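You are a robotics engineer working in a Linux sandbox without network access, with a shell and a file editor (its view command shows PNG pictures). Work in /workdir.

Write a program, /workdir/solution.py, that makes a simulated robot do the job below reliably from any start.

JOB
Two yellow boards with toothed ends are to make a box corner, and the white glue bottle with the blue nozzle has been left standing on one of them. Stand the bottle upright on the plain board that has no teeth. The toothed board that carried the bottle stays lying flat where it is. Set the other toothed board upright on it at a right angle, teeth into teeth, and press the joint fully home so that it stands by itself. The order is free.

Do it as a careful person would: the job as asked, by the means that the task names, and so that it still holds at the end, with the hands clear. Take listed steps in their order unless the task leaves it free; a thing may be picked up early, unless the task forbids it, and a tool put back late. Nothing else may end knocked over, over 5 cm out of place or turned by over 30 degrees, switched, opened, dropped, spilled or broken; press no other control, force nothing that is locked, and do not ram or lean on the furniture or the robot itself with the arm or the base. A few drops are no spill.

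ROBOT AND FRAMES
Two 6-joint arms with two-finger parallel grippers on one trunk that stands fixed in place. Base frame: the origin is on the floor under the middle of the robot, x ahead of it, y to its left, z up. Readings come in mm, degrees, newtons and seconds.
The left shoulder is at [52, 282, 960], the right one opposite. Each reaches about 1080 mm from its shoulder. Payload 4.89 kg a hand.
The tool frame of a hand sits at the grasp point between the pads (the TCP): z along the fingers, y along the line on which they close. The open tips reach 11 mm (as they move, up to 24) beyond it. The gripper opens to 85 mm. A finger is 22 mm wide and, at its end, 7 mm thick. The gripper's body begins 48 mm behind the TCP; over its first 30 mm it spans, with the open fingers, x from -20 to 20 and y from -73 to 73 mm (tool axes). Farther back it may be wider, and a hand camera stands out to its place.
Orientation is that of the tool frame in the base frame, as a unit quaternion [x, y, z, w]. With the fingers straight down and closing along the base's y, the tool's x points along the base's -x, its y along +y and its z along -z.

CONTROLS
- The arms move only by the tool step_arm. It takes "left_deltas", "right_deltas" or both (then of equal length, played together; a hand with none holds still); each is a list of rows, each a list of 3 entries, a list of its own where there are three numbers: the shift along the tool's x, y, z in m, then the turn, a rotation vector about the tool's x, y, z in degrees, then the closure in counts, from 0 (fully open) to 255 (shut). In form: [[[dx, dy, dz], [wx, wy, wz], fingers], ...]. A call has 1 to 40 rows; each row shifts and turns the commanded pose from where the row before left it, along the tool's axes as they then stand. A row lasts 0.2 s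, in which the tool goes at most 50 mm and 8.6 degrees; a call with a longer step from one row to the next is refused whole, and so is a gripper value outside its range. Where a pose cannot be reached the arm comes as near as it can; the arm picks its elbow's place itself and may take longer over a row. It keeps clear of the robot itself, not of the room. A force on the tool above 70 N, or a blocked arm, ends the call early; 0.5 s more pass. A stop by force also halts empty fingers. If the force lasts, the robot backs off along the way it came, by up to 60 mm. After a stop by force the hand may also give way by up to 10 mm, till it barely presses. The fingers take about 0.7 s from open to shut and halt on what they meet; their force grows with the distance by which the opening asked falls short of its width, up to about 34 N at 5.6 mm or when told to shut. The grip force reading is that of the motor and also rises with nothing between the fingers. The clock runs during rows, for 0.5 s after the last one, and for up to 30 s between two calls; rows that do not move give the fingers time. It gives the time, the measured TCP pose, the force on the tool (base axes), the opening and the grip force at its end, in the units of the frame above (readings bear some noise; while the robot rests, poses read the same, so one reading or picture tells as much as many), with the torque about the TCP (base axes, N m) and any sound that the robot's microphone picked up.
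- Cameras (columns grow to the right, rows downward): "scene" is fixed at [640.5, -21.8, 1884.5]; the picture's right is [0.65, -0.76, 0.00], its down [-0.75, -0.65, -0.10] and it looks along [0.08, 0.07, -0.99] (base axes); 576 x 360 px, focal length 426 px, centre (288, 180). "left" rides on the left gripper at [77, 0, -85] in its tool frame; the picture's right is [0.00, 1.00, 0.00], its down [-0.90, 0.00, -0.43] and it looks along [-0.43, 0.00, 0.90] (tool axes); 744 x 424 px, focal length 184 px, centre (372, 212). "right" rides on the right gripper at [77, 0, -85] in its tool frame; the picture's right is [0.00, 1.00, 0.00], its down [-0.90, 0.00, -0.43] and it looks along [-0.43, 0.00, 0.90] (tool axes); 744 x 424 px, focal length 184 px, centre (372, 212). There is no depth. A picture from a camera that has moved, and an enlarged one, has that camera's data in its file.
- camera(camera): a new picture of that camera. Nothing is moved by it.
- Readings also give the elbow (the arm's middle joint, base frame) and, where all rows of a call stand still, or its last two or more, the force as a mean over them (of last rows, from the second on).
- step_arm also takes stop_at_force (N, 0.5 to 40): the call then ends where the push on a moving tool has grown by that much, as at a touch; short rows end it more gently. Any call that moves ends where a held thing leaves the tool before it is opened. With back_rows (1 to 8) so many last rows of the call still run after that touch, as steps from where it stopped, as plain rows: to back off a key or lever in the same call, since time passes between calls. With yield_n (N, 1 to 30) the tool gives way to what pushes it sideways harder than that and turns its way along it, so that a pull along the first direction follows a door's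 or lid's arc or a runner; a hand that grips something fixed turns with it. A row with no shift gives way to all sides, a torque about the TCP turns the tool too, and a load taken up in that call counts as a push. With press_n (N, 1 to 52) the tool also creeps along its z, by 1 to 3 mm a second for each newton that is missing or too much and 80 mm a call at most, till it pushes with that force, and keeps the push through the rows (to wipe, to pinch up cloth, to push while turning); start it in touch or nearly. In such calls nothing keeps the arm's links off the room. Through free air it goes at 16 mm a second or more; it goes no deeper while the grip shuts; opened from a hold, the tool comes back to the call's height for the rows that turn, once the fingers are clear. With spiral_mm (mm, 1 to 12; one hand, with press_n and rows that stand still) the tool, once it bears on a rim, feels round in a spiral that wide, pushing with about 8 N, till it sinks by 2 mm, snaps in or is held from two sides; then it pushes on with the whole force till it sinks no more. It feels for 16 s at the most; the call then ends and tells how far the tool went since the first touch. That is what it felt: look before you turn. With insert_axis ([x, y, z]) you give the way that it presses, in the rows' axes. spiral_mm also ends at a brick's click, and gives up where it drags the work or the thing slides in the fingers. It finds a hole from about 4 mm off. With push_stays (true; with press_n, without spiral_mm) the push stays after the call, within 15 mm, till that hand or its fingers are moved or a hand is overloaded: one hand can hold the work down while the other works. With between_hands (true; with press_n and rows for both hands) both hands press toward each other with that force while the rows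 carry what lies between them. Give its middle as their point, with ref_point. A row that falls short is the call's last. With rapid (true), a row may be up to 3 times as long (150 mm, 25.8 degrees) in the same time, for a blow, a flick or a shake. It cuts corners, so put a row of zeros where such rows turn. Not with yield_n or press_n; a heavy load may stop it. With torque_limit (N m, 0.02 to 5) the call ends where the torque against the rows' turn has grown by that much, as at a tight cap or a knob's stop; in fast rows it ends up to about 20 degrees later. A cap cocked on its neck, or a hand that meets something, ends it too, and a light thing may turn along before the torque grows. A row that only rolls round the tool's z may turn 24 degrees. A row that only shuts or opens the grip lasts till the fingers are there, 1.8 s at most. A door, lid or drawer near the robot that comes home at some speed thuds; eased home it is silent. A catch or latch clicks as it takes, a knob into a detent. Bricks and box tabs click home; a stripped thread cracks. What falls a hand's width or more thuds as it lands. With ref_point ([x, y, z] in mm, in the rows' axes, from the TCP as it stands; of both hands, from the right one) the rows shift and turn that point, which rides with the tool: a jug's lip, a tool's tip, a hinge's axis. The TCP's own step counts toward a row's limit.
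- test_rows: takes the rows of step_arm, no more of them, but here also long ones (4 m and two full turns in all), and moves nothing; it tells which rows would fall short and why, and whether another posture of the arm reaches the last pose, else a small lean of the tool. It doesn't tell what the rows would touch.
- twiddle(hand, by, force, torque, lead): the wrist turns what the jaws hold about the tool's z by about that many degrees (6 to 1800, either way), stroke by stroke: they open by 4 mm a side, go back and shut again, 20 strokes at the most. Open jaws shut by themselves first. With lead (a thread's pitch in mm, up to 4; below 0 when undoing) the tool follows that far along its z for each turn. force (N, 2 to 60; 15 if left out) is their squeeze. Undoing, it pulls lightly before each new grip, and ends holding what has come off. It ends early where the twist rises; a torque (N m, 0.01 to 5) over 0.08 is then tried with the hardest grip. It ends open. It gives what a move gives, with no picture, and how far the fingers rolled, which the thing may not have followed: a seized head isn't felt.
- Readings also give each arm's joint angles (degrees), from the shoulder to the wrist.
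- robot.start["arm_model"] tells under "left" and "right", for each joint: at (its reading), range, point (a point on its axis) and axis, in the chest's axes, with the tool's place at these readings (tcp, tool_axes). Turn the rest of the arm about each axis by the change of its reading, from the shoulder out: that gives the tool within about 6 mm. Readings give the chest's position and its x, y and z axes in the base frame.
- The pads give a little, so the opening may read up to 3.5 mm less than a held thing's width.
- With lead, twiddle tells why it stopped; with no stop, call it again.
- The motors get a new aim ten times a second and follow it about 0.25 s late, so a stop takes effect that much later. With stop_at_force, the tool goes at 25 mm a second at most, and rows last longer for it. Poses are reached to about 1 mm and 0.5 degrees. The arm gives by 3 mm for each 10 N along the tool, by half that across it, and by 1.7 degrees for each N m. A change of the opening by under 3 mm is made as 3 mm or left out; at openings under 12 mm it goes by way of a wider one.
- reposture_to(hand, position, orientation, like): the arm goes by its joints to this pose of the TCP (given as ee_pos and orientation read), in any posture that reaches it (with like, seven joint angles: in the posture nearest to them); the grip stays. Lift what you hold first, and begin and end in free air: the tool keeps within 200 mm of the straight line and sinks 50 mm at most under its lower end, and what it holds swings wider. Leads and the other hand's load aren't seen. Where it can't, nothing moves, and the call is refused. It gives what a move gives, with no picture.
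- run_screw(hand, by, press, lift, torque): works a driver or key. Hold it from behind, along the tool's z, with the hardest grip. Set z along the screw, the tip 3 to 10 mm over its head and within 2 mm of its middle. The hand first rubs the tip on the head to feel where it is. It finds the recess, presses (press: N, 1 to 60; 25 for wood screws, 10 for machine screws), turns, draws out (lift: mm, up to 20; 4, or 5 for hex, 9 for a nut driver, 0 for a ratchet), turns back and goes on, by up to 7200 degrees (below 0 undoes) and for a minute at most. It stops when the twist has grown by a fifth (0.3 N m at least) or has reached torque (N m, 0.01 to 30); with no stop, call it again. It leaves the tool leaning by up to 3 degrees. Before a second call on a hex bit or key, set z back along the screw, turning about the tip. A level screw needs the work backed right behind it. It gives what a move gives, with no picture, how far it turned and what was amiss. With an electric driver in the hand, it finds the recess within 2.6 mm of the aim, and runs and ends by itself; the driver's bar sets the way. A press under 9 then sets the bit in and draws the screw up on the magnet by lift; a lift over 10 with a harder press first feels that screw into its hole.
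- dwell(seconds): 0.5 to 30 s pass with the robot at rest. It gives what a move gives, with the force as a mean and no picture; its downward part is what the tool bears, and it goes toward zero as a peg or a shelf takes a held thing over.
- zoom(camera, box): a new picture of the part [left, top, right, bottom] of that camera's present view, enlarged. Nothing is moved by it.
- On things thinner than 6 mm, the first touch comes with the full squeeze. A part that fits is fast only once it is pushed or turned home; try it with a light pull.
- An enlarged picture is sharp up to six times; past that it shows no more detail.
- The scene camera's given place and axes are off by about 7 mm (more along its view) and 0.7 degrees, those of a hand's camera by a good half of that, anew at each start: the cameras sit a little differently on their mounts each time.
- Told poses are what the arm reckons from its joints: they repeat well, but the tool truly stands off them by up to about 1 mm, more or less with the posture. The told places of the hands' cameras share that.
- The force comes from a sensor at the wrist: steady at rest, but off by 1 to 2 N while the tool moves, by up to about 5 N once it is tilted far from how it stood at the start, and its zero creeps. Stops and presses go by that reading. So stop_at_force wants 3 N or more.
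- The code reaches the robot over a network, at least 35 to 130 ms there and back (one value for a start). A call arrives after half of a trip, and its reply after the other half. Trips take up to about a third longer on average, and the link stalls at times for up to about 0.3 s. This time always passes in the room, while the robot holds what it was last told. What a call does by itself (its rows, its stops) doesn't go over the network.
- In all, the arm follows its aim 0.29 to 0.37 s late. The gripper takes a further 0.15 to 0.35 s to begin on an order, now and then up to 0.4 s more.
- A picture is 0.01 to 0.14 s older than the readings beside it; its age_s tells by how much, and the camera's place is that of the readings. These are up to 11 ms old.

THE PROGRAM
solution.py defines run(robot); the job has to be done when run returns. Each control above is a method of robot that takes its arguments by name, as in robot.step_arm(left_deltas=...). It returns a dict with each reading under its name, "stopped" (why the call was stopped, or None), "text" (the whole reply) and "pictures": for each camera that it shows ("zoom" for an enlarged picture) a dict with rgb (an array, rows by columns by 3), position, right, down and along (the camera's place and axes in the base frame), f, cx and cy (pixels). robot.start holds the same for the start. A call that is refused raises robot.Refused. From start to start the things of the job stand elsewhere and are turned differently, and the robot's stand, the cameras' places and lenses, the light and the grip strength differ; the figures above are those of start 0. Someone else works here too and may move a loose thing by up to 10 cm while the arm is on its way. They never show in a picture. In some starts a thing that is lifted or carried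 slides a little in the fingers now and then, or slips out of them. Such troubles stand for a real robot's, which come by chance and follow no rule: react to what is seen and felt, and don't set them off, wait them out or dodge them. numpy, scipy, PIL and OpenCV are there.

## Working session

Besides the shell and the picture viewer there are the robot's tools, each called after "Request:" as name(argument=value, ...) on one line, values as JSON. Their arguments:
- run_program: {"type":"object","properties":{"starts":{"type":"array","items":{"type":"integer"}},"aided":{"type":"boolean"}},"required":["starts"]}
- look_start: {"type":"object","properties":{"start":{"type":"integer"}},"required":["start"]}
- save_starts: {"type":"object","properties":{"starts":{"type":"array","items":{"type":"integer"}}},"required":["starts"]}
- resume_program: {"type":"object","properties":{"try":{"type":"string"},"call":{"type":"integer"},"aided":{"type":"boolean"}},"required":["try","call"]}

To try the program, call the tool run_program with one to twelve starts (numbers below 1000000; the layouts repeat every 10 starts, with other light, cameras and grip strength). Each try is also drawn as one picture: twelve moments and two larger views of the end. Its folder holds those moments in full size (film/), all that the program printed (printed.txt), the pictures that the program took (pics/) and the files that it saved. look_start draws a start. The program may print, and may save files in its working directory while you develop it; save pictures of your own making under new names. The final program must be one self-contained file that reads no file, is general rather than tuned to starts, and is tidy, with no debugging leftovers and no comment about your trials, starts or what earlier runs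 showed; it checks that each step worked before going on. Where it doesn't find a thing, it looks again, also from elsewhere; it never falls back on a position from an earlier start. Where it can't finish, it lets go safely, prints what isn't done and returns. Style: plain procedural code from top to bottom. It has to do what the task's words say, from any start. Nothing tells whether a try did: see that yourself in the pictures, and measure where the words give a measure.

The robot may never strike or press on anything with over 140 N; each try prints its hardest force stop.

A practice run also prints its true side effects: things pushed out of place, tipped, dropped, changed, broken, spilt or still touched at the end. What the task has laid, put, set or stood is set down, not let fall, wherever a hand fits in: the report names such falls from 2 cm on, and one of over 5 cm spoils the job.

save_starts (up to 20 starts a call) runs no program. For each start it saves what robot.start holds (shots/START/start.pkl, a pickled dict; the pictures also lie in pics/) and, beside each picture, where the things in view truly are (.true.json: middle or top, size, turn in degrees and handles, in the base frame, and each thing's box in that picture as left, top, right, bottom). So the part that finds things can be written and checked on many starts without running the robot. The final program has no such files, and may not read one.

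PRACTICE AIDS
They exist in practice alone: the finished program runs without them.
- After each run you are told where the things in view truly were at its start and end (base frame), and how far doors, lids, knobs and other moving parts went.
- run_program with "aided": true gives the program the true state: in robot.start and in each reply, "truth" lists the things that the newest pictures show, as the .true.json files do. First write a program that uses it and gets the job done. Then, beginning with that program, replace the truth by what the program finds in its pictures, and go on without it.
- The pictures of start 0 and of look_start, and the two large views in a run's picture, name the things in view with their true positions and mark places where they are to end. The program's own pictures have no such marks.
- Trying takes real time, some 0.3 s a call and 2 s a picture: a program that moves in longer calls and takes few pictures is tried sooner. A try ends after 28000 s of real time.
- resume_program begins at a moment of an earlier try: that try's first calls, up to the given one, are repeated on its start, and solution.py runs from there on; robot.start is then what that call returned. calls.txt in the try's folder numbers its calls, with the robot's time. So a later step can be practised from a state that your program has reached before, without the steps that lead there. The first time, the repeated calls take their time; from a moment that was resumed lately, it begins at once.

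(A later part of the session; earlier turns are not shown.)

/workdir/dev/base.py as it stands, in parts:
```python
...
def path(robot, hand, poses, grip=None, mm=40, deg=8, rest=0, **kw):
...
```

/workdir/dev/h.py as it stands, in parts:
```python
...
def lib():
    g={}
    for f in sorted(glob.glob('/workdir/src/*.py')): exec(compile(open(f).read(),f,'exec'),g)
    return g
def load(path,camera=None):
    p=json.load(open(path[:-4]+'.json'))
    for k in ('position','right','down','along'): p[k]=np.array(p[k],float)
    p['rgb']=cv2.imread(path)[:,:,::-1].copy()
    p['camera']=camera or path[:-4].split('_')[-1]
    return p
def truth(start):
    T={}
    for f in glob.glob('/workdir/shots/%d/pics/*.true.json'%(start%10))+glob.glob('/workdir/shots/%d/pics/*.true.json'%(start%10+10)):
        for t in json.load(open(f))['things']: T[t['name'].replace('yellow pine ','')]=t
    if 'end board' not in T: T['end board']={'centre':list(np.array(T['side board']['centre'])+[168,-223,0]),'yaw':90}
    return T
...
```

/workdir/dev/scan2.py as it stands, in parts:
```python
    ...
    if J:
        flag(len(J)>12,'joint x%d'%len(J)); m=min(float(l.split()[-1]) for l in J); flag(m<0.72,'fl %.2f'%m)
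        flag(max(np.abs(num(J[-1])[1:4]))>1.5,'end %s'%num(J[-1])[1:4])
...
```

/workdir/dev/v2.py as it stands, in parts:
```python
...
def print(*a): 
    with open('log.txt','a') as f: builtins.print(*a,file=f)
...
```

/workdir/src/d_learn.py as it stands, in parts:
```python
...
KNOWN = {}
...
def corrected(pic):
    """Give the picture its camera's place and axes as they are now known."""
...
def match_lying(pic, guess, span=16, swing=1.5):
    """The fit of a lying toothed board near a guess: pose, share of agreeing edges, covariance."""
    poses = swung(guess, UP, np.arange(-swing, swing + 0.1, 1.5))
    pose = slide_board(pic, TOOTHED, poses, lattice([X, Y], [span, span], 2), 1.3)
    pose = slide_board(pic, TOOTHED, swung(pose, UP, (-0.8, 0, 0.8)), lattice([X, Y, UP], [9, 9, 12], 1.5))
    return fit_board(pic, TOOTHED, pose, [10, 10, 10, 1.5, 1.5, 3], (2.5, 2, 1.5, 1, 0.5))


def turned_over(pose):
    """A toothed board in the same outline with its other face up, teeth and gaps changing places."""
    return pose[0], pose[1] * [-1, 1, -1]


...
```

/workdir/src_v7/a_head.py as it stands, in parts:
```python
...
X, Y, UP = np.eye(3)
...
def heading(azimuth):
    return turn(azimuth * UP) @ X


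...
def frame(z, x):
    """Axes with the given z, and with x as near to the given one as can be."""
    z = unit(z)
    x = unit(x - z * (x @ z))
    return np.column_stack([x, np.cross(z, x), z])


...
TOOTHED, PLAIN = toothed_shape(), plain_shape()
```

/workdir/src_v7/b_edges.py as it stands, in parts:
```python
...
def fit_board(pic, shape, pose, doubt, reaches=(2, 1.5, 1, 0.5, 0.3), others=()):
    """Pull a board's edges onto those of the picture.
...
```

Request:
run_program(starts=[247,248,249,250,251,252,253,254,255,256,257,258])

```text
start 247: the program ran to its end; ended at 208 s after 155 calls; force stops 0; side effects: none; picture: runs/042_start247/film.png
truly, at the start (base frame, mm): glue bottle middle [710.0, 30.0, 976.0], turned -90.0 degrees; uncut blank middle [854.0, 377.0, 879.0], turned 51.0 degrees; yellow pine side board middle [697.0, -10.0, 879.0], turned -90.0 degrees
truly, at the end (base frame, mm): glue bottle middle [855.0, 378.0, 976.0], turned -66.0 degrees; uncut blank middle [854.0, 377.0, 879.0], turned 51.0 degrees; yellow pine side board middle [697.0, -10.0, 879.0], turned -90.0 degrees; yellow pine end board middle [697.0, -103.0, 973.0], turned -90.0 degrees

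start 248: the program ran to its end; ended at 143 s after 110 calls; force stops 0; side effects: none; picture: runs/042_start248/film.png
truly, at the start (base frame, mm): glue bottle middle [760.0, 80.0, 976.0], turned -90.0 degrees; uncut blank middle [822.0, 318.0, 879.0], turned 52.0 degrees; yellow pine side board middle [747.0, 40.0, 879.0], turned -90.0 degrees; yellow pine end board middle [915.0, -183.0, 879.0], turned 90.0 degrees
truly, at the end (base frame, mm): glue bottle middle [827.0, 309.0, 976.0], turned -70.0 degrees; uncut blank middle [822.0, 318.0, 879.0], turned 52.0 degrees; yellow pine side board middle [748.0, 40.0, 879.0], turned -90.0 degrees; yellow pine end board middle [748.0, -53.0, 973.0], turned -90.0 degrees

start 249: the program ran to its end; ended at 144 s after 114 calls; force stops 0; side effects: none; picture: runs/042_start249/film.png
truly, at the start (base frame, mm): glue bottle middle [710.0, 30.0, 976.0], turned -90.0 degrees; uncut blank middle [761.0, 308.0, 879.0], turned -148.0 degrees; yellow pine side board middle [697.0, -10.0, 879.0], turned -90.0 degrees
truly, at the end (base frame, mm): glue bottle middle [768.0, 298.0, 976.0], turned -70.0 degrees; uncut blank middle [761.0, 308.0, 879.0], turned -148.0 degrees; yellow pine side board middle [697.0, -10.0, 879.0], turned -90.0 degrees; yellow pine end board middle [698.0, -103.0, 973.0], turned -90.0 degrees

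start 250: the program ran to its end; ended at 151 s after 110 calls; force stops 0; side effects: none; picture: runs/042_start250/film.png
truly, at the start (base frame, mm): glue bottle middle [710.0, 30.0, 976.0], turned -90.0 degrees; uncut blank middle [760.0, 303.0, 879.0], turned 12.0 degrees; yellow pine side board middle [697.0, -10.0, 879.0], turned -90.0 degrees
truly, at the end (base frame, mm): glue bottle middle [763.0, 296.0, 976.0], turned -70.0 degrees; uncut blank middle [760.0, 303.0, 879.0], turned 12.0 degrees; yellow pine side board middle [697.0, -10.0, 879.0], turned -90.0 degrees; yellow pine end board middle [697.0, -103.0, 973.0], turned -90.0 degrees

start 251: the program ran to its end; ended at 160 s after 134 calls; force stops 0; side effects: none; picture: runs/042_start251/film.png
truly, at the start (base frame, mm): glue bottle middle [710.0, -20.0, 976.0], turned -90.0 degrees; uncut blank middle [798.0, 259.0, 879.0], turned 178.0 degrees; yellow pine side board middle [697.0, -60.0, 879.0], turned -90.0 degrees; yellow pine end board middle [865.0, -283.0, 879.0], turned 90.0 degrees
truly, at the end (base frame, mm): glue bottle middle [793.0, 269.0, 976.0], turned -74.0 degrees; uncut blank middle [798.0, 259.0, 879.0], turned 178.0 degrees; yellow pine side board middle [698.0, -60.0, 879.0], turned -90.0 degrees; yellow pine end board middle [698.0, -153.0, 973.0], turned -90.0 degrees

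start 252: the program ran to its end; ended at 175 s after 142 calls; force stops 0; side effects: none; picture: runs/042_start252/film.png
truly, at the start (base frame, mm): glue bottle middle [760.0, 30.0, 976.0], turned -90.0 degrees; uncut blank middle [809.0, 482.0, 879.0], turned -72.0 degrees; yellow pine side board middle [747.0, -10.0, 879.0], turned -90.0 degrees
truly, at the end (base frame, mm): glue bottle middle [817.0, 477.0, 976.0], turned -58.0 degrees; uncut blank middle [809.0, 482.0, 879.0], turned -72.0 degrees; yellow pine side board middle [748.0, -10.0, 879.0], turned -90.0 degrees; yellow pine end board middle [748.0, -103.0, 973.0], turned -90.0 degrees

start 253: the program ran to its end; ended at 147 s after 110 calls; force stops 0; side effects: none; picture: runs/042_start253/film.png
truly, at the start (base frame, mm): glue bottle middle [710.0, 30.0, 976.0], turned -90.0 degrees; uncut blank middle [762.0, 277.0, 879.0], turned -152.0 degrees; yellow pine side board middle [697.0, -10.0, 879.0], turned -90.0 degrees
truly, at the end (base frame, mm): glue bottle middle [766.0, 270.0, 976.0], turned -73.0 degrees; uncut blank middle [762.0, 277.0, 879.0], turned -152.0 degrees; yellow pine side board middle [698.0, -9.0, 879.0], turned -90.0 degrees; yellow pine end board middle [698.0, -102.0, 973.0], turned -90.0 degrees

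start 254: the program ran to its end; ended at 154 s after 120 calls; force stops 0; side effects: none; picture: runs/042_start254/film.png
truly, at the start (base frame, mm): glue bottle middle [660.0, -20.0, 976.0], turned -90.0 degrees; uncut blank middle [744.0, 406.0, 879.0], turned -60.0 degrees; yellow pine side board middle [647.0, -60.0, 879.0], turned -90.0 degrees; yellow pine end board middle [815.0, -283.0, 879.0], turned 90.0 degrees
truly, at the end (base frame, mm): glue bottle middle [749.0, 404.0, 976.0], turned -62.0 degrees; uncut blank middle [744.0, 406.0, 879.0], turned -60.0 degrees; yellow pine side board middle [647.0, -60.0, 879.0], turned -90.0 degrees; yellow pine end board middle [647.0, -153.0, 973.0], turned -90.0 degrees

start 255: the program ran to its end; ended at 141 s after 110 calls; force stops 0; side effects: none; picture: runs/042_start255/film.png
truly, at the start (base frame, mm): glue bottle middle [710.0, -20.0, 976.0], turned -90.0 degrees; uncut blank middle [745.0, 256.0, 879.0], turned 89.0 degrees; yellow pine side board middle [697.0, -60.0, 879.0], turned -90.0 degrees
truly, at the end (base frame, mm): glue bottle middle [747.0, 246.0, 976.0], turned -75.0 degrees; uncut blank middle [745.0, 256.0, 879.0], turned 89.0 degrees; yellow pine side board middle [698.0, -60.0, 879.0], turned -90.0 degrees; yellow pine end board middle [698.0, -154.0, 973.0], turned -90.0 degrees

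start 256: the program ran to its end; ended at 152 s after 117 calls; force stops 0; side effects: none; picture: runs/042_start256/film.png
truly, at the start (base frame, mm): glue bottle middle [760.0, 80.0, 976.0], turned -90.0 degrees; uncut blank middle [863.0, 329.0, 879.0], turned 109.0 degrees; yellow pine side board middle [747.0, 40.0, 879.0], turned -90.0 degrees
truly, at the end (base frame, mm): glue bottle middle [864.0, 327.0, 976.0], turned -68.0 degrees; uncut blank middle [863.0, 329.0, 879.0], turned 109.0 degrees; yellow pine side board middle [748.0, 40.0, 879.0], turned -90.0 degrees; yellow pine end board middle [748.0, -53.0, 973.0], turned -90.0 degrees

start 257: the program ran to its end; ended at 156 s after 122 calls; force stops 0; side effects: none; picture: runs/042_start257/film.png
truly, at the start (base frame, mm): glue bottle middle [710.0, 30.0, 976.0], turned -90.0 degrees; uncut blank middle [854.0, 377.0, 879.0], turned 51.0 degrees; yellow pine side board middle [697.0, -10.0, 879.0], turned -90.0 degrees
truly, at the end (base frame, mm): glue bottle middle [854.0, 369.0, 976.0], turned -69.0 degrees; uncut blank middle [854.0, 377.0, 879.0], turned 51.0 degrees; yellow pine side board middle [697.0, -10.0, 879.0], turned -90.0 degrees; yellow pine end board middle [697.0, -103.0, 973.0], turned -90.0 degrees

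start 258: the program ran to its end; ended at 166 s after 132 calls; force stops 0; side effects: none; picture: runs/042_start258/film.png
truly, at the start (base frame, mm): glue bottle middle [760.0, 80.0, 976.0], turned -90.0 degrees; uncut blank middle [822.0, 318.0, 879.0], turned 52.0 degrees; yellow pine side board middle [747.0, 40.0, 879.0], turned -90.0 degrees
truly, at the end (base frame, mm): glue bottle middle [826.0, 312.0, 976.0], turned -69.0 degrees; uncut blank middle [822.0, 318.0, 879.0], turned 52.0 degrees; yellow pine side board middle [748.0, 40.0, 879.0], turned -90.0 degrees; yellow pine end board middle [748.0, -53.0, 973.0], turned -90.0 degrees
```

Request:
run_program(starts=[259,260,261,262,263,264,265,266,267,268,269,270])

```text
start 259: the program ran to its end; ended at 147 s after 123 calls; force stops 0; side effects: none; picture: runs/043_start259/film.png
truly, at the start (base frame, mm): glue bottle middle [710.0, 30.0, 976.0], turned -90.0 degrees; uncut blank middle [761.0, 308.0, 879.0], turned -148.0 degrees; yellow pine side board middle [697.0, -10.0, 879.0], turned -90.0 degrees; yellow pine end board middle [865.0, -233.0, 879.0], turned 90.0 degrees
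truly, at the end (base frame, mm): glue bottle middle [762.0, 301.0, 976.0], turned -70.0 degrees; uncut blank middle [761.0, 308.0, 879.0], turned -148.0 degrees; yellow pine side board middle [698.0, -10.0, 879.0], turned -90.0 degrees; yellow pine end board middle [698.0, -103.0, 973.0], turned -90.0 degrees

start 260: the program ran to its end; ended at 148 s after 118 calls; force stops 0; side effects: none; picture: runs/043_start260/film.png
truly, at the start (base frame, mm): glue bottle middle [710.0, 30.0, 976.0], turned -90.0 degrees; uncut blank middle [760.0, 303.0, 879.0], turned 12.0 degrees; yellow pine side board middle [697.0, -10.0, 879.0], turned -90.0 degrees; yellow pine end board middle [865.0, -233.0, 879.0], turned 90.0 degrees
truly, at the end (base frame, mm): glue bottle middle [759.0, 300.0, 976.0], turned -71.0 degrees; uncut blank middle [760.0, 303.0, 879.0], turned 12.0 degrees; yellow pine side board middle [697.0, -9.0, 879.0], turned -90.0 degrees; yellow pine end board middle [697.0, -103.0, 973.0], turned -90.0 degrees

start 261: the program ran to its end; ended at 150 s after 116 calls; force stops 0; side effects: none; picture: runs/043_start261/film.png
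truly, at the start (base frame, mm): glue bottle middle [710.0, -20.0, 976.0], turned -90.0 degrees; uncut blank middle [798.0, 259.0, 879.0], turned 178.0 degrees; yellow pine side board middle [697.0, -60.0, 879.0], turned -90.0 degrees; yellow pine end board middle [865.0, -283.0, 879.0], turned 90.0 degrees
truly, at the end (base frame, mm): glue bottle middle [804.0, 256.0, 976.0], turned -74.0 degrees; uncut blank middle [798.0, 259.0, 879.0], turned 178.0 degrees; yellow pine side board middle [698.0, -60.0, 879.0], turned -90.0 degrees; yellow pine end board middle [698.0, -153.0, 973.0], turned -90.0 degrees

start 262: the program ran to its end; ended at 151 s after 122 calls; force stops 0; side effects: none; picture: runs/043_start262/film.png
truly, at the start (base frame, mm): glue bottle middle [760.0, 30.0, 976.0], turned -90.0 degrees; uncut blank middle [809.0, 482.0, 879.0], turned -72.0 degrees; yellow pine side board middle [747.0, -10.0, 879.0], turned -90.0 degrees
truly, at the end (base frame, mm): glue bottle middle [808.0, 481.0, 976.0], turned -58.0 degrees; uncut blank middle [809.0, 482.0, 879.0], turned -72.0 degrees; yellow pine side board middle [747.0, -10.0, 879.0], turned -90.0 degrees; yellow pine end board middle [747.0, -103.0, 973.0], turned -90.0 degrees

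start 263: the program ran to its end; ended at 138 s after 112 calls; force stops 0; side effects: none; picture: runs/043_start263/film.png
truly, at the start (base frame, mm): glue bottle middle [710.0, 30.0, 976.0], turned -90.0 degrees; uncut blank middle [762.0, 277.0, 879.0], turned -152.0 degrees; yellow pine side board middle [697.0, -10.0, 879.0], turned -90.0 degrees; yellow pine end board middle [865.0, -233.0, 879.0], turned 90.0 degrees
truly, at the end (base frame, mm): glue bottle middle [761.0, 272.0, 976.0], turned -71.0 degrees; uncut blank middle [762.0, 277.0, 879.0], turned -152.0 degrees; yellow pine side board middle [697.0, -10.0, 879.0], turned -90.0 degrees; yellow pine end board middle [697.0, -103.0, 973.0], turned -90.0 degrees

start 264: the program ran to its end; ended at 155 s after 120 calls; force stops 0; side effects: none; picture: runs/043_start264/film.png
truly, at the start (base frame, mm): glue bottle middle [660.0, -20.0, 976.0], turned -90.0 degrees; uncut blank middle [744.0, 406.0, 879.0], turned -60.0 degrees; yellow pine side board middle [647.0, -60.0, 879.0], turned -90.0 degrees; yellow pine end board middle [815.0, -283.0, 879.0], turned 90.0 degrees
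truly, at the end (base frame, mm): glue bottle middle [746.0, 400.0, 976.0], turned -62.0 degrees; uncut blank middle [744.0, 406.0, 879.0], turned -60.0 degrees; yellow pine side board middle [647.0, -60.0, 879.0], turned -90.0 degrees; yellow pine end board middle [647.0, -153.0, 973.0], turned -90.0 degrees

start 265: the program ran to its end; ended at 143 s after 116 calls; force stops 0; side effects: none; picture: runs/043_start265/film.png
truly, at the start (base frame, mm): glue bottle middle [710.0, -20.0, 976.0], turned -90.0 degrees; uncut blank middle [745.0, 256.0, 879.0], turned 89.0 degrees; yellow pine side board middle [697.0, -60.0, 879.0], turned -90.0 degrees
truly, at the end (base frame, mm): glue bottle middle [745.0, 258.0, 976.0], turned -74.0 degrees; uncut blank middle [745.0, 256.0, 879.0], turned 89.0 degrees; yellow pine side board middle [697.0, -60.0, 879.0], turned -90.0 degrees; yellow pine end board middle [697.0, -153.0, 973.0], turned -90.0 degrees

start 266: the program ran to its end; ended at 168 s after 137 calls; force stops 0; side effects: none; picture: runs/043_start266/film.png
truly, at the start (base frame, mm): glue bottle middle [760.0, 80.0, 976.0], turned -90.0 degrees; uncut blank middle [863.0, 329.0, 879.0], turned 109.0 degrees; yellow pine side board middle [747.0, 40.0, 879.0], turned -90.0 degrees
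truly, at the end (base frame, mm): glue bottle middle [867.0, 323.0, 976.0], turned -69.0 degrees; uncut blank middle [863.0, 329.0, 879.0], turned 109.0 degrees; yellow pine side board middle [748.0, 40.0, 879.0], turned -90.0 degrees; yellow pine end board middle [748.0, -53.0, 973.0], turned -90.0 degrees

start 267: the program ran to its end; ended at 161 s after 120 calls; force stops 0; side effects: none; picture: runs/043_start267/film.png
truly, at the start (base frame, mm): glue bottle middle [710.0, 30.0, 976.0], turned -90.0 degrees; uncut blank middle [854.0, 377.0, 879.0], turned 51.0 degrees; yellow pine side board middle [697.0, -10.0, 879.0], turned -90.0 degrees
truly, at the end (base frame, mm): glue bottle middle [860.0, 372.0, 976.0], turned -65.0 degrees; uncut blank middle [854.0, 377.0, 879.0], turned 51.0 degrees; yellow pine side board middle [698.0, -10.0, 879.0], turned -90.0 degrees; yellow pine end board middle [698.0, -103.0, 973.0], turned -90.0 degrees

start 268: the program ran to its end; ended at 157 s after 128 calls; force stops 0; side effects: none; picture: runs/043_start268/film.png
truly, at the start (base frame, mm): glue bottle middle [760.0, 80.0, 976.0], turned -90.0 degrees; uncut blank middle [822.0, 318.0, 879.0], turned 52.0 degrees; yellow pine side board middle [747.0, 40.0, 879.0], turned -90.0 degrees; yellow pine end board middle [915.0, -183.0, 879.0], turned 90.0 degrees
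truly, at the end (base frame, mm): glue bottle middle [825.0, 312.0, 976.0], turned -69.0 degrees; uncut blank middle [822.0, 318.0, 879.0], turned 52.0 degrees; yellow pine side board middle [747.0, 40.0, 879.0], turned -90.0 degrees; yellow pine end board middle [748.0, -53.0, 973.0], turned -90.0 degrees

start 269: the program ran to its end; ended at 158 s after 116 calls; force stops 0; side effects: none; picture: runs/043_start269/film.png
truly, at the start (base frame, mm): glue bottle middle [710.0, 30.0, 976.0], turned -90.0 degrees; uncut blank middle [761.0, 308.0, 879.0], turned -148.0 degrees; yellow pine side board middle [697.0, -10.0, 879.0], turned -90.0 degrees; yellow pine end board middle [865.0, -233.0, 879.0], turned 90.0 degrees
truly, at the end (base frame, mm): glue bottle middle [757.0, 311.0, 976.0], turned -70.0 degrees; uncut blank middle [761.0, 308.0, 879.0], turned -148.0 degrees; yellow pine side board middle [697.0, -10.0, 879.0], turned -90.0 degrees; yellow pine end board middle [698.0, -103.0, 973.0], turned -90.0 degrees

start 270: the program ran to its end; ended at 176 s after 138 calls; force stops 0; side effects: none; picture: runs/043_start270/film.png
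truly, at the start (base frame, mm): glue bottle middle [710.0, 30.0, 976.0], turned -90.0 degrees; uncut blank middle [760.0, 303.0, 879.0], turned 12.0 degrees; yellow pine side board middle [697.0, -10.0, 879.0], turned -90.0 degrees; yellow pine end board middle [865.0, -233.0, 879.0], turned 90.0 degrees
truly, at the end (base frame, mm): glue bottle middle [763.0, 298.0, 976.0], turned -73.0 degrees; uncut blank middle [760.0, 303.0, 879.0], turned 12.0 degrees; yellow pine side board middle [698.0, -10.0, 879.0], turned -90.0 degrees; yellow pine end board middle [698.0, -103.0, 973.0], turned -90.0 degrees
```

```bash
cd /workdir; rm -rf src_v8; cp -r src src_v8; sed -i "s/flag(len(J)>12,/flag(len(J)>20,/" dev/scan2.py; python3 dev/scan2.py 042 043; grep -c anew runs/04[23]_*/log.txt | grep -v ":0"; grep -h -A1 anew runs/04[23]_*/log.txt | cut -c1-130 | head -20; awk '$1>95' runs/042_start247/log.txt | grep -E "upright|joint|heard|stopped" | cut -c1-135 | head -50
```

```text
042_start247 207.9 leftview x2
042_start258 165.4 ['snap', 'pop', 'snap']
043_start259 146.4 ['103s z23:-16']
043_start268 156.6 ['103s z25:-24', '112s z23:-22']
043_start270 175.5 lean 6
runs/042_start247/log.txt:4
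  79.9 anew right loose
  79.9 sight right loose 0.85 0.85 [866.15, -139.87, 878.09] est [865.34, -139.98, 878.63] 90.1 -1.0 mount [6.03, 1.52, -7.75, -0.
--
  99.1 anew right loose
  99.1 sight right loose 0.94 0.94 [866.03, -140.21, 878.6] est [866.01, -140.2, 878.6] 89.96 1.0 mount [6.04, 1.55, -7.75, -0.05,
--
 108.0 anew right loose
 108.0 sight right loose 0.88 0.88 [866.43, -141.95, 866.57] est [866.44, -141.93, 866.99] 89.83 1.0 mount [6.07, 1.55, -7.81, -0.
--
 115.7 anew right loose
 115.7 sight right loose 0.93 0.82 [866.02, -140.3, 878.74] est [865.99, -140.29, 878.75] 89.94 1.0 mount [6.06, 1.58, -7.8, -0.04
 147.9 upright [-168.77, 32.01, 2.43] -> [-169.83, 33.05, 1.32] [-0.18, -0.71, 0.27] 0.97 173.0 depth 11.57
 150.1 upright [-112.68, 33.46, 3.98] -> [-111.89, 32.87, 4.18] [-0.04, 0.35, -0.22] 0.9 114.6 depth 11.77
 152.3 upright [-55.61, 32.96, 3.2] -> [-55.09, 32.99, 3.58] [0.11, 0.66, -0.25] 0.89 83.0 depth 12.12
 154.6 upright [-0.31, 33.15, 3.68] -> [-0.64, 33.54, 3.49] [0.01, -0.38, 0.25] 0.93 72.5 depth 11.93
 156.2 move right [698.7, -135.6, 1063.1] off [0.2, 0.7, 44.7] [0.0, 0.0, 0.0] F [1.4, 2.0, -1.6] w 18.9 stopped in row 4 (right hand):
 157.5 upright [-0.84, 32.84, 0.19] -> [-0.56, 32.72, -0.07] [-0.02, -0.09, 0.39] 0.88 63.5 depth 11.27
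 162.1 upright [-0.56, 32.72, -0.07] -> [-0.53, 32.79, -0.12] [-0.0, -0.03, 0.43] 0.89 66.0 depth 30.11
 163.8 upright [-0.55, 32.8, 22.88] -> [-0.51, 32.34, 23.77] [-0.04, -0.13, 0.48] 0.92 102.0 depth 31.01
 163.8 joint [-0.83, 32.57, 23.54] flat [696.79, -103.45, 879.59] 0.9
 167.1 upright [-0.52, 2.57, 23.54] -> [-0.28, 2.47, 23.24] [-0.04, -0.11, -0.02] 0.88 93.0 depth 30.71
 167.1 joint [-0.3, 2.23, 23.27] flat [696.78, -103.69, 879.57] 0.86
 169.0 upright [-0.2, 3.73, 20.97] -> [-0.37, 3.84, 20.86] [-0.02, -0.23, 0.08] 0.89 92.39 depth 30.6
 169.0 joint [-0.39, 3.83, 20.89] flat [696.77, -103.7, 879.53] 0.87
 171.8 upright [-0.08, 3.33, 19.29] -> [-0.62, 3.83, 19.1] [-0.01, -0.27, 0.03] 0.89 83.5 depth 30.41
 171.8 joint [-0.54, 3.9, 19.09] flat [696.84, -103.63, 879.55] 0.86
 173.5 upright [-0.31, 4.0, 19.49] -> [-0.3, 3.95, 19.72] [0.02, -0.13, -0.04] 0.88 82.5 depth 30.64
 173.5 joint [-0.31, 3.74, 19.69] flat [696.83, -103.83, 879.58] 0.85
 175.1 upright [-0.94, 3.84, 23.59] -> [-0.54, 3.79, 23.5] [0.04, -0.22, 0.06] 0.87 90.0 depth 30.55
 175.1 joint [-0.58, 3.8, 23.54] flat [696.8, -103.81, 879.54] 0.83
 176.9 upright [-0.07, 3.0, 21.24] -> [0.02, 2.98, 21.06] [0.06, -0.22, 0.11] 0.91 91.09 depth 30.37
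 176.9 joint [0.06, 2.98, 21.1] flat [696.83, -103.81, 879.5] 0.84
 179.9 upright [0.89, 2.49, 16.4] -> [0.44, 2.5, 16.24] [0.15, 0.06, -0.12] 0.96 78.5 depth 30.21
 179.9 joint [0.13, 2.41, 16.21] flat [696.52, -103.9, 879.52] 0.81
 182.3 upright [-0.27, 2.61, 9.31] -> [-0.24, 2.64, 9.04] [0.2, 0.07, -0.06] 0.94 46.5 depth 29.94
 182.3 joint [-0.16, 2.61, 9.0] flat [696.6, -103.92, 879.56] 0.96
 184.1 upright [-0.26, 0.34, 8.8] -> [-0.18, 0.1, 8.6] [0.12, 0.07, -0.09] 0.91 48.5 depth 29.74
 184.1 joint [-0.18, 0.31, 8.67] flat [696.59, -103.72, 879.5] 0.96
 188.6 heard: snap
 195.3 move right [696.3, -104.5, 1027.3] off [-0.09, -0.68, 26.33] [-0.23, 0.0, -0.03] F [-0.6, -0.3, 3.0] w 50.4 stopped in row 13 (r
 197.2 upright [0.0, -0.0, 9.0] -> [-0.27, 0.25, 0.21] [0.01, -0.04, 0.04] 1.0 31.0 depth -34.11
 197.2 joint [-0.04, 0.28, 0.21] flat [696.82, -103.69, 879.5] 1.0
```

```bash
cd /workdir; awk '$1>55 && $1<135' runs/042_start247/log.txt | grep -E "sight right|leftview" | cut -c1-135; echo; grep -B12 -A8 "heard: pop" runs/042_start258/log.txt | cut -c1-165
```

```text
  61.3 sight right loose 0.94 0.85 [865.69, -141.59, 878.47] est [865.74, -141.7, 878.42] 89.99 1.0 mount [3.9, 1.0, -7.71, -0.03, 0.23
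  71.6 sight right loose 0.97 0.97 [867.66, -142.1, 879.7] est [866.43, -140.46, 879.54] 90.04 1.0 mount [5.3, 1.72, -7.97, -0.08, 0.23
  75.3 sight right loose 0.94 0.81 [865.02, -140.5, 879.13] est [866.28, -140.42, 878.93] 90.01 1.0 mount [5.65, 1.61, -7.49, -0.05, 0.
  79.9 sight right loose 0.85 0.85 [866.15, -139.87, 878.09] est [865.34, -139.98, 878.63] 90.1 -1.0 mount [6.03, 1.52, -7.75, -0.05, 0
  89.0 leftview [-5.96, -2.28, 0.17] 0.67
  99.1 sight right loose 0.94 0.94 [866.03, -140.21, 878.6] est [866.01, -140.2, 878.6] 89.96 1.0 mount [6.04, 1.55, -7.75, -0.05, 0.11
 108.0 sight right loose 0.88 0.88 [866.43, -141.95, 866.57] est [866.44, -141.93, 866.99] 89.83 1.0 mount [6.07, 1.55, -7.81, -0.05, 0
 115.7 sight right loose 0.93 0.82 [866.02, -140.3, 878.74] est [865.99, -140.29, 878.75] 89.94 1.0 mount [6.06, 1.58, -7.8, -0.04, 0.1
 124.6 sight right loose 0.98 0.98 [866.81, -141.14, 879.32] est [866.49, -140.52, 879.24] 89.92 1.0 mount [6.17, 1.81, -7.74, -0.05, 0
 128.3 sight right loose 0.93 0.8 [865.79, -140.02, 879.18] est [866.34, -140.3, 879.08] 89.94 1.0 mount [6.18, 1.86, -7.51, -0.04, 0.1
 132.6 sight right loose 0.92 0.84 [865.77, -139.98, 878.87] est [866.19, -140.2, 879.03] 89.99 1.0 mount [6.26, 1.8, -7.49, -0.06, 0.1

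 137.5 upright [-0.64, 2.82, 16.1] -> [-0.66, 2.99, 15.48] [0.15, 0.24, -0.19] 0.92 72.58 depth 29.94
 137.5 joint [-0.31, 2.74, 15.54] flat [746.57, -52.74, 879.32] 0.77
 139.8 move right [746.2, -56.5, 1053.8] off [-0.1, -0.3, -0.06] [0.0, 0.0, -0.0] F [-0.6, 0.3, -3.7] w 18.8 
 139.8 upright [-0.21, 3.04, 8.94] -> [-0.01, 2.82, 8.88] [0.23, 0.21, -0.24] 0.97 46.5 depth 29.88
 139.8 joint [-0.17, 2.8, 8.82] flat [746.4, -52.76, 879.38] 0.99
 141.8 move right [745.8, -53.1, 1054.0] off [-0.4, 0.4, 0.2] [-0.11, -0.0, 0.0] F [0.2, -0.2, -3.6] w 18.8 
 141.8 upright [0.22, -0.27, 9.02] -> [-0.01, 0.16, 9.03] [0.16, 0.16, -0.13] 0.95 49.0 depth 29.89
 141.8 joint [-0.03, 0.33, 9.1] flat [746.38, -52.6, 879.31] 0.95
 146.3 heard: snap
 146.3 move right [745.8, -53.4, 1043.0] off [0.0, -0.3, 13.0] [0.23, -0.57, 0.0] F [-1.9, -0.6, 21.3] w 18.8 
 148.2 move right [746.3, -53.5, 1043.0] off [0.5, -0.1, 0.0] [-0.0, -0.0, 0.11] F [-0.4, 0.4, 0.1] w 50.4 
 149.3 move right [745.7, -52.1, 1028.1] off [-0.85, 0.51, -12.69] [-0.34, 0.34, 0.07] F [0.3, 0.4, 0.2] w 50.4 
 152.3 heard: pop
 152.3 move right [746.9, -51.8, 1027.3] off [0.35, 0.81, 26.51] [0.23, 0.11, 0.07] F [1.9, 0.5, 2.7] w 50.4 stopped in row 12 (right hand): the force on the tool ch
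 154.2 heard: snap
 154.2 move right [745.9, -52.7, 1109.0] off [-0.65, -0.09, -0.79] [-0.34, 0.34, 0.07] F [-0.3, 0.2, -0.2] w 50.4 
 154.2 upright [-0.0, 0.0, 9.0] -> [-0.72, 0.51, 0.12] [0.01, 0.05, 0.13] 1.0 31.0 depth -34.1
 154.2 joint [-0.03, 0.37, 0.1] flat [747.07, -52.73, 879.32] 1.0
 155.5 move right [745.9, -52.6, 1108.9] off [0.0, 0.1, -0.1] [0.0, 0.0, 0.0] F [-0.1, -0.1, -0.4] w 50.4 
 157.2 move right [746.4, -52.2, 1179.2] off [0.14, 0.04, 0.35] [0.0, 0.0, 0.0] F [-0.5, 0.4, -0.5] w 50.4 
 159.5 move right [619.5, -249.9, 1199.2] off [-0.5, 0.1, -0.8] [0.14, -0.18, -0.09] F [0.6, 0.4, 0.4] w 50.4 
```

```bash
cd /workdir; sed -n 1,8p runs/042_start247/calls.txt | cut -c1-160; cat runs/042_start247/pics/004_zoom.json | head -c 700; echo; sed -n 1,40p dev/replay.py
```

```text
1 1.7 s step_arm
2 3.4 s step_arm
3 3.5 s camera
4 4.3 s zoom
5 4.8 s zoom
6 5.4 s zoom
7 6.7 s step_arm
8 6.8 s camera
{"position": [496.2, 219.9, 1280.1], "right": [-0.0025, 1.0, -0.0045], "down": [0.6758, 0.005, 0.7371], "along": [0.7371, -0.0011, -0.6758], "f": 773.6, "cx": 867.4, "cy": 549.9, "age_s": 0.019}
import sys; sys.path.insert(0,'dev')
from h import *
from multiprocessing import Pool
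num=lambda l:[float(x) for x in re.findall(r'-?\d+\.?\d*',l)]
def one(d):
    g=lib(); out=[]; notes=[]
    g['note']=lambda *w: notes.append(w); g['grip_depth']=lambda b:0
    K=g['KNOWN']; L=open(d+'/log.txt').read().splitlines()
    fs=sorted(glob.glob(d+'/pics/*_zoom.png')); z=[l.split() for l in open(d+'/calls.txt') if l.split()[-1]=='zoom']
    J=[i for i,l in enumerate(L) if l.split()[1]=='joint' and L[i-1].split()[1]=='upright'][:14]
    v=num([l for l in L[:J[0]] if 'sight left flat' in l][-1])
    g['forget_everything'](); K['left']=np.array(v[-6:])
    K['flat']=(np.array(v[6:9]),g['frame'](g['UP']*v[-7],g['heading'](v[-8]-90*v[-7])))
    for i in J:
        t=float(L[i].split()[0]); u=num(L[i-1]); j=num(L[i])
        c=[f for f,c in zip(fs,z) if abs(float(c[1])-t)<0.16]
        pics=[p for p in (g['corrected'](load(f,'left')) for f in c) if p['f']>700 and p['along'][1]<-.7]
        if not pics: continue
        pic=pics[-1]; t0=time.process_time()
        guess=g['mated'](K['flat'],np.array(u[1:4]))
        b=g['match_upright'](pic,guess,(5,3)); t1=time.process_time()
        ok=b and g['match_flat'](pic,b)
        o=g['offset_of'](b,K['flat']) if b else None
        if not ok or np.abs(o-j[1:4]).max()>.45 or i==J[-1]: out.append('%s t%.0f old %s %.2f new %s %.2f  %.1f+%.1fs'%(d[5:],t,j[1:4],j[-1],o,notes[-1][-1],t1-t0,time.process_time()-t1))
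    return out
if __name__=='__main__':
    cv2.setNumThreads(1)
    ds=sorted(sum([glob.glob('runs/'+a+'_*') for a in sys.argv[1:]],[]))
    with Pool(4) as P:
        for o in P.map(one,[d for d in ds if ' joint ' in open(d+'/log.txt').read()]): print('\n'.join(o))
```

```bash
cd /workdir; cat > dev/t64.py <<'E'
import sys; sys.path.insert(0,'dev')
from h import *
import pickle
from multiprocessing import Pool
g=lib(); globals().update({k:v for k,v in g.items() if not k.startswith('__')})
num=lambda l:[float(x) for x in re.findall(r'-?\d+\.?\d*',l)]
def cases(d):
    L=open(d+'/log.txt').read().splitlines()
    fs=sorted(glob.glob(d+'/pics/*_zoom.png')); z=[l.split() for l in open(d+'/calls.txt') if l.split()[-1]=='zoom']
    est={}; mount={'left':np.zeros(6),'right':np.zeros(6)}; at={}; out=[]; n={}
    for l in L:
        w=l.split(); v=num(l)
        if w[1]=='move': at[w[2]]=np.array(v[1:4])
        if w[1]=='search': est[w[3]]=(np.array(v[-5:-2]),v[-2])
        if w[1]=='sight':
            hand,name=w[2],w[3]
            if hand!='scene':
                c=[f for f,c in zip(fs,z) if -0.2<float(c[1])-v[0]<(3 if v[0]<8 else 0.7)]
                c=[f for f in c if abs(np.linalg.norm(np.array(json.load(open(f[:-4]+'.json'))['position'])-at[hand])-115)<10]
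                n[hand,name]=n.get((hand,name),0)+1
                if c: out.append((d[5:],v[0],hand,name,n[hand,name],c[0],est[name],mount[hand],v[1]))
                mount[hand]=np.array(v[-6:])
            est[name]=(np.array(v[6:9]),v[9])
    return out
D=[10, 10, 10, 1.5, 1.5, 3]
def one(case):
    d,t,hand,name,n,f,(p,az),mount,logged=case
    KNOWN[hand]=mount; pic=corrected(load(f,hand))
    T=np.array(truth(int(d.split('start')[1]))['side board' if name=='flat' else 'end board']['centre'],float)+[0,-93 if name=='flat' else 93,0]
    guess=(p,frame(UP,heading(az-90))); res=[]
    for G in (guess,turned_over(guess)):
        a=match_lying(pic,G); b=fit_board(pic,TOOTHED,G,D,(2.5,2,1.5,1,0.5))
        res.append([a[1],np.linalg.norm(a[0][0]-T),b[1],np.linalg.norm(b[0][0]-T)])
    return (d,t,hand,name,n,logged),np.array(res)
if __name__=='__main__':
    cv2.setNumThreads(1)
    ds=[d for d in sorted(glob.glob('runs/03[1-9]_start*')+glob.glob('runs/04[0-3]_start*')) if os.path.exists(d+'/log.txt') and '038_start202' not in d and d[5:8] not in('032','036','037')]
    C=sum([cases(d) for d in ds],[]); pickle.dump(C,open('dev/sights.pkl','wb'))
    R=Pool(4).map(one,C); pickle.dump(R,open('dev/sights_res.pkl','wb')); print(len(R))
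E
time python3 dev/t64.py; cat > dev/t65.py <<'E'
import pickle,numpy as np,collections
np.set_printoptions(precision=2,suppress=True,linewidth=200)
R=pickle.load(open('/workdir/dev/sights_res.pkl','rb'))
G=collections.defaultdict(list)
for k,r in R:
    A,Af=r[0,0],r[1,0]; B,Bf=max(r[0,0],r[0,2]),max(r[1,0],r[1,2]); e=r[0,1] if r[0,0]>=r[0,2] else r[0,3]
    G[k[2],k[3],min(k[4],5)].append([A,A-Af,r[0,1],B,B-Bf,e])
    if A-Af<-0.025 or B-Bf<-0.025 or (r[0,1]>8 and k[1]>20): print(k,r.ravel())
for k in sorted(G):
    v=np.array(G[k]); print(k,len(v),'min',v.min(0)[[0,1,3,4]],'5%',np.percentile(v,5,axis=0)[[0,1,3,4]],'max err',v.max(0)[[2,5]])
E
python3 dev/t65.py
```

```text
1107
('031_start58', 62.5, 'right', 'loose', 2, 1.0) [ 0.95 16.47  0.73  3.63  0.95 16.44  1.    2.6 ]
('031_start59', 58.1, 'right', 'loose', 1, 0.95) [0.95 8.51 0.95 8.51 0.85 8.04 0.85 8.01]
('031_start65', 55.2, 'right', 'loose', 1, 0.94) [0.94 9.91 0.94 9.9  0.86 8.8  0.86 8.78]
('034_start86', 56.5, 'right', 'loose', 1, 0.94) [0.94 8.43 0.94 8.43 0.85 7.96 0.85 7.89]
('039_start222', 74.9, 'right', 'loose', 2, 0.97) [ 0.77 12.54  0.84  3.17  0.77 12.5   0.84  3.18]
('040_start225', 66.8, 'right', 'loose', 2, 0.98) [0.93 8.59 0.65 1.   0.93 8.59 0.65 0.96]
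('042_start247', 108.0, 'right', 'loose', 6, 0.88) [ 0.88 12.69  0.98  2.34  0.88 12.7   0.98  2.3 ]
('042_start257', 73.5, 'right', 'loose', 2, 0.96) [ 0.83 11.7   0.96  1.76  0.84 11.68  0.96  1.74]
('left', 'flat', 1) 119 min [0.92 0.13 0.92 0.13] 5% [0.93 0.19 0.93 0.18] max err [14.6 14.6]
('left', 'flat', 2) 119 min [0.73 0.1  0.73 0.1 ] 5% [0.76 0.12 0.76 0.12] max err [7.26 7.26]
('left', 'flat', 3) 118 min [0.86 0.08 0.86 0.09] 5% [0.9  0.09 0.9  0.1 ] max err [4.13 4.13]
('left', 'flat', 4) 118 min [0.66 0.06 0.66 0.06] 5% [0.78 0.1  0.78 0.1 ] max err [3.25 3.25]
('left', 'flat', 5) 34 min [0.74 0.06 0.74 0.06] 5% [0.75 0.07 0.75 0.07] max err [2.27 2.27]
('right', 'flat', 1) 119 min [0.66 0.05 0.66 0.05] 5% [0.74 0.11 0.74 0.11] max err [12.2 12.2]
('right', 'loose', 1) 118 min [0.83 0.02 0.83 0.02] 5% [0.89 0.07 0.89 0.07] max err [9.91 9.91]
('right', 'loose', 2) 118 min [ 0.77 -0.01  0.84 -0.05] 5% [ 0.94 -0.    0.95 -0.01] max err [16.47 16.47]
('right', 'loose', 3) 118 min [0.8  0.06 0.8  0.06] 5% [0.9 0.1 0.9 0.1] max err [2.48 2.48]
('right', 'loose', 4) 118 min [0.81 0.   0.81 0.  ] 5% [0.9  0.03 0.91 0.03] max err [3.93 3.93]
('right', 'loose', 5) 8 min [0.88 0.   0.91 0.  ] 5% [0.89 0.   0.92 0.  ] max err [12.69  2.34]
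real	6m8.879s
user	11m34.927s
sys	0m28.110s
```

```bash
cd /workdir; python3 - <<'E'
def sub(path, old, new):
    t=open(path).read(); assert t.count(old)==1,(path,old); open(path,'w').write(t.replace(old,new))
sub('src/d_learn.py','''    return fit_board(pic, TOOTHED, pose, [10, 10, 10, 1.5, 1.5, 3], (2.5, 2, 1.5, 1, 0.5))
''','''    fits = [fit_board(pic, TOOTHED, start, [10, 10, 10, 1.5, 1.5, 3], (2.5, 2, 1.5, 1, 0.5)) for start in (guess, pose)]
    return max(fits, key=lambda fit: fit[1])
''')
E
python3 dev/build.py; awk 'length>120 && !/#dev/' solution.py
```

```text
1309 lines
```

Request:
run_program(starts=[1271,1272,1273,1274,1275,1276,1277,1278,1279,1280,1281,1282])

```text
start 1271: the program ran to its end; ended at 183 s after 142 calls; force stops 0; side effects: none; picture: runs/044_start1271/film.png
truly, at the start (base frame, mm): glue bottle middle [710.0, -20.0, 976.0], turned -90.0 degrees; uncut blank middle [798.0, 259.0, 879.0], turned 178.0 degrees; yellow pine side board middle [697.0, -60.0, 879.0], turned -90.0 degrees; yellow pine end board middle [865.0, -283.0, 879.0], turned 90.0 degrees
truly, at the end (base frame, mm): glue bottle middle [799.0, 257.0, 976.0], turned -74.0 degrees; uncut blank middle [798.0, 259.0, 879.0], turned 178.0 degrees; yellow pine side board middle [697.0, -60.0, 879.0], turned -90.0 degrees; yellow pine end board middle [696.0, -153.0, 973.0], turned -90.0 degrees

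start 1272: the program ran to its end; ended at 149 s after 124 calls; force stops 0; side effects: none; picture: runs/044_start1272/film.png
truly, at the start (base frame, mm): glue bottle middle [760.0, 30.0, 976.0], turned -90.0 degrees; uncut blank middle [809.0, 482.0, 879.0], turned -72.0 degrees; yellow pine side board middle [747.0, -10.0, 879.0], turned -90.0 degrees
truly, at the end (base frame, mm): glue bottle middle [815.0, 474.0, 976.0], turned -57.0 degrees; uncut blank middle [809.0, 482.0, 879.0], turned -72.0 degrees; yellow pine side board middle [748.0, -10.0, 879.0], turned -90.0 degrees; yellow pine end board middle [749.0, -103.0, 973.0], turned -90.0 degrees

start 1273: the program ran to its end; ended at 145 s after 110 calls; force stops 0; side effects: none; picture: runs/044_start1273/film.png
truly, at the start (base frame, mm): glue bottle middle [710.0, 30.0, 976.0], turned -90.0 degrees; uncut blank middle [762.0, 277.0, 879.0], turned -152.0 degrees; yellow pine side board middle [697.0, -10.0, 879.0], turned -90.0 degrees; yellow pine end board middle [865.0, -233.0, 879.0], turned 90.0 degrees
truly, at the end (base frame, mm): glue bottle middle [762.0, 273.0, 976.0], turned -72.0 degrees; uncut blank middle [762.0, 277.0, 879.0], turned -152.0 degrees; yellow pine side board middle [698.0, -10.0, 879.0], turned -90.0 degrees; yellow pine end board middle [698.0, -103.0, 973.0], turned -90.0 degrees

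start 1274: the program ran to its end; ended at 215 s after 166 calls; force stops 0; side effects: none; picture: runs/044_start1274/film.png
truly, at the start (base frame, mm): glue bottle middle [660.0, -20.0, 976.0], turned -90.0 degrees; uncut blank middle [744.0, 406.0, 879.0], turned -60.0 degrees; yellow pine side board middle [647.0, -60.0, 879.0], turned -90.0 degrees; yellow pine end board middle [815.0, -283.0, 879.0], turned 90.0 degrees
truly, at the end (base frame, mm): glue bottle middle [747.0, 402.0, 976.0], turned -63.0 degrees; uncut blank middle [744.0, 406.0, 879.0], turned -60.0 degrees; yellow pine side board middle [648.0, -60.0, 879.0], turned -90.0 degrees; yellow pine end board middle [648.0, -153.0, 973.0], turned -90.0 degrees

start 1275: the program ran to its end; ended at 164 s after 129 calls; force stops 0; side effects: none; picture: runs/044_start1275/film.png
truly, at the start (base frame, mm): glue bottle middle [710.0, -20.0, 976.0], turned -90.0 degrees; uncut blank middle [745.0, 256.0, 879.0], turned 89.0 degrees; yellow pine side board middle [697.0, -60.0, 879.0], turned -90.0 degrees; yellow pine end board middle [865.0, -283.0, 879.0], turned 90.0 degrees
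truly, at the end (base frame, mm): glue bottle middle [746.0, 247.0, 976.0], turned -74.0 degrees; uncut blank middle [745.0, 256.0, 879.0], turned 89.0 degrees; yellow pine side board middle [697.0, -60.0, 879.0], turned -90.0 degrees; yellow pine end board middle [697.0, -153.0, 973.0], turned -90.0 degrees

start 1276: the program ran to its end; ended at 151 s after 118 calls; force stops 0; side effects: none; picture: runs/044_start1276/film.png
truly, at the start (base frame, mm): glue bottle middle [760.0, 80.0, 976.0], turned -90.0 degrees; uncut blank middle [863.0, 329.0, 879.0], turned 109.0 degrees; yellow pine side board middle [747.0, 40.0, 879.0], turned -90.0 degrees
truly, at the end (base frame, mm): glue bottle middle [865.0, 328.0, 976.0], turned -68.0 degrees; uncut blank middle [863.0, 329.0, 879.0], turned 109.0 degrees; yellow pine side board middle [748.0, 41.0, 879.0], turned -90.0 degrees; yellow pine end board middle [748.0, -53.0, 973.0], turned -90.0 degrees

start 1277: the program ran to its end; ended at 155 s after 116 calls; force stops 0; side effects: none; picture: runs/044_start1277/film.png
truly, at the start (base frame, mm): glue bottle middle [710.0, 30.0, 976.0], turned -90.0 degrees; uncut blank middle [854.0, 377.0, 879.0], turned 51.0 degrees; yellow pine side board middle [697.0, -10.0, 879.0], turned -90.0 degrees; yellow pine end board middle [865.0, -233.0, 879.0], turned 90.0 degrees
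truly, at the end (base frame, mm): glue bottle middle [856.0, 375.0, 976.0], turned -65.0 degrees; uncut blank middle [854.0, 377.0, 879.0], turned 51.0 degrees; yellow pine side board middle [698.0, -10.0, 879.0], turned -90.0 degrees; yellow pine end board middle [698.0, -103.0, 973.0], turned -90.0 degrees

start 1278: the program ran to its end; ended at 149 s after 121 calls; force stops 0; side effects: none; picture: runs/044_start1278/film.png
truly, at the start (base frame, mm): glue bottle middle [760.0, 80.0, 976.0], turned -90.0 degrees; uncut blank middle [822.0, 318.0, 879.0], turned 52.0 degrees; yellow pine side board middle [747.0, 40.0, 879.0], turned -90.0 degrees
truly, at the end (base frame, mm): glue bottle middle [830.0, 311.0, 976.0], turned -65.0 degrees; uncut blank middle [822.0, 318.0, 879.0], turned 52.0 degrees; yellow pine side board middle [748.0, 41.0, 879.0], turned -90.0 degrees; yellow pine end board middle [748.0, -52.0, 973.0], turned -90.0 degrees

start 1279: the program ran to its end; ended at 154 s after 120 calls; force stops 0; side effects: none; picture: runs/044_start1279/film.png
truly, at the start (base frame, mm): glue bottle middle [710.0, 30.0, 976.0], turned -90.0 degrees; uncut blank middle [761.0, 308.0, 879.0], turned -148.0 degrees; yellow pine side board middle [697.0, -10.0, 879.0], turned -90.0 degrees; yellow pine end board middle [865.0, -233.0, 879.0], turned 90.0 degrees
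truly, at the end (base frame, mm): glue bottle middle [765.0, 304.0, 976.0], turned -70.0 degrees; uncut blank middle [761.0, 308.0, 879.0], turned -148.0 degrees; yellow pine side board middle [698.0, -9.0, 879.0], turned -90.0 degrees; yellow pine end board middle [698.0, -102.0, 973.0], turned -90.0 degrees

start 1280: the program ran to its end; ended at 181 s after 142 calls; force stops 0; side effects: none; picture: runs/044_start1280/film.png
truly, at the start (base frame, mm): glue bottle middle [710.0, 30.0, 976.0], turned -90.0 degrees; uncut blank middle [760.0, 303.0, 879.0], turned 12.0 degrees; yellow pine side board middle [697.0, -10.0, 879.0], turned -90.0 degrees
truly, at the end (base frame, mm): glue bottle middle [764.0, 297.0, 976.0], turned -67.0 degrees; uncut blank middle [760.0, 303.0, 879.0], turned 12.0 degrees; yellow pine side board middle [698.0, -8.0, 879.0], turned -90.0 degrees; yellow pine end board middle [698.0, -101.0, 973.0], turned -90.0 degrees

start 1281: the program ran to its end; ended at 169 s after 136 calls; force stops 0; side effects: none; picture: runs/044_start1281/film.png
truly, at the start (base frame, mm): glue bottle middle [710.0, -20.0, 976.0], turned -90.0 degrees; uncut blank middle [798.0, 259.0, 879.0], turned 179.0 degrees; yellow pine side board middle [697.0, -60.0, 879.0], turned -90.0 degrees
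truly, at the end (base frame, mm): glue bottle middle [801.0, 253.0, 976.0], turned -72.0 degrees; uncut blank middle [798.0, 259.0, 879.0], turned 179.0 degrees; yellow pine side board middle [697.0, -59.0, 879.0], turned -90.0 degrees; yellow pine end board middle [697.0, -153.0, 973.0], turned -90.0 degrees

start 1282: the program ran to its end; ended at 154 s after 124 calls; force stops 0; side effects: none; picture: runs/044_start1282/film.png
truly, at the start (base frame, mm): glue bottle middle [760.0, 30.0, 976.0], turned -90.0 degrees; uncut blank middle [809.0, 482.0, 879.0], turned -72.0 degrees; yellow pine side board middle [747.0, -10.0, 879.0], turned -90.0 degrees; yellow pine end board middle [915.0, -233.0, 879.0], turned 90.0 degrees
truly, at the end (base frame, mm): glue bottle middle [817.0, 478.0, 976.0], turned -58.0 degrees; uncut blank middle [809.0, 482.0, 879.0], turned -72.0 degrees; yellow pine side board middle [747.0, -10.0, 879.0], turned -90.0 degrees; yellow pine end board middle [747.0, -103.0, 973.0], turned -90.0 degrees
```

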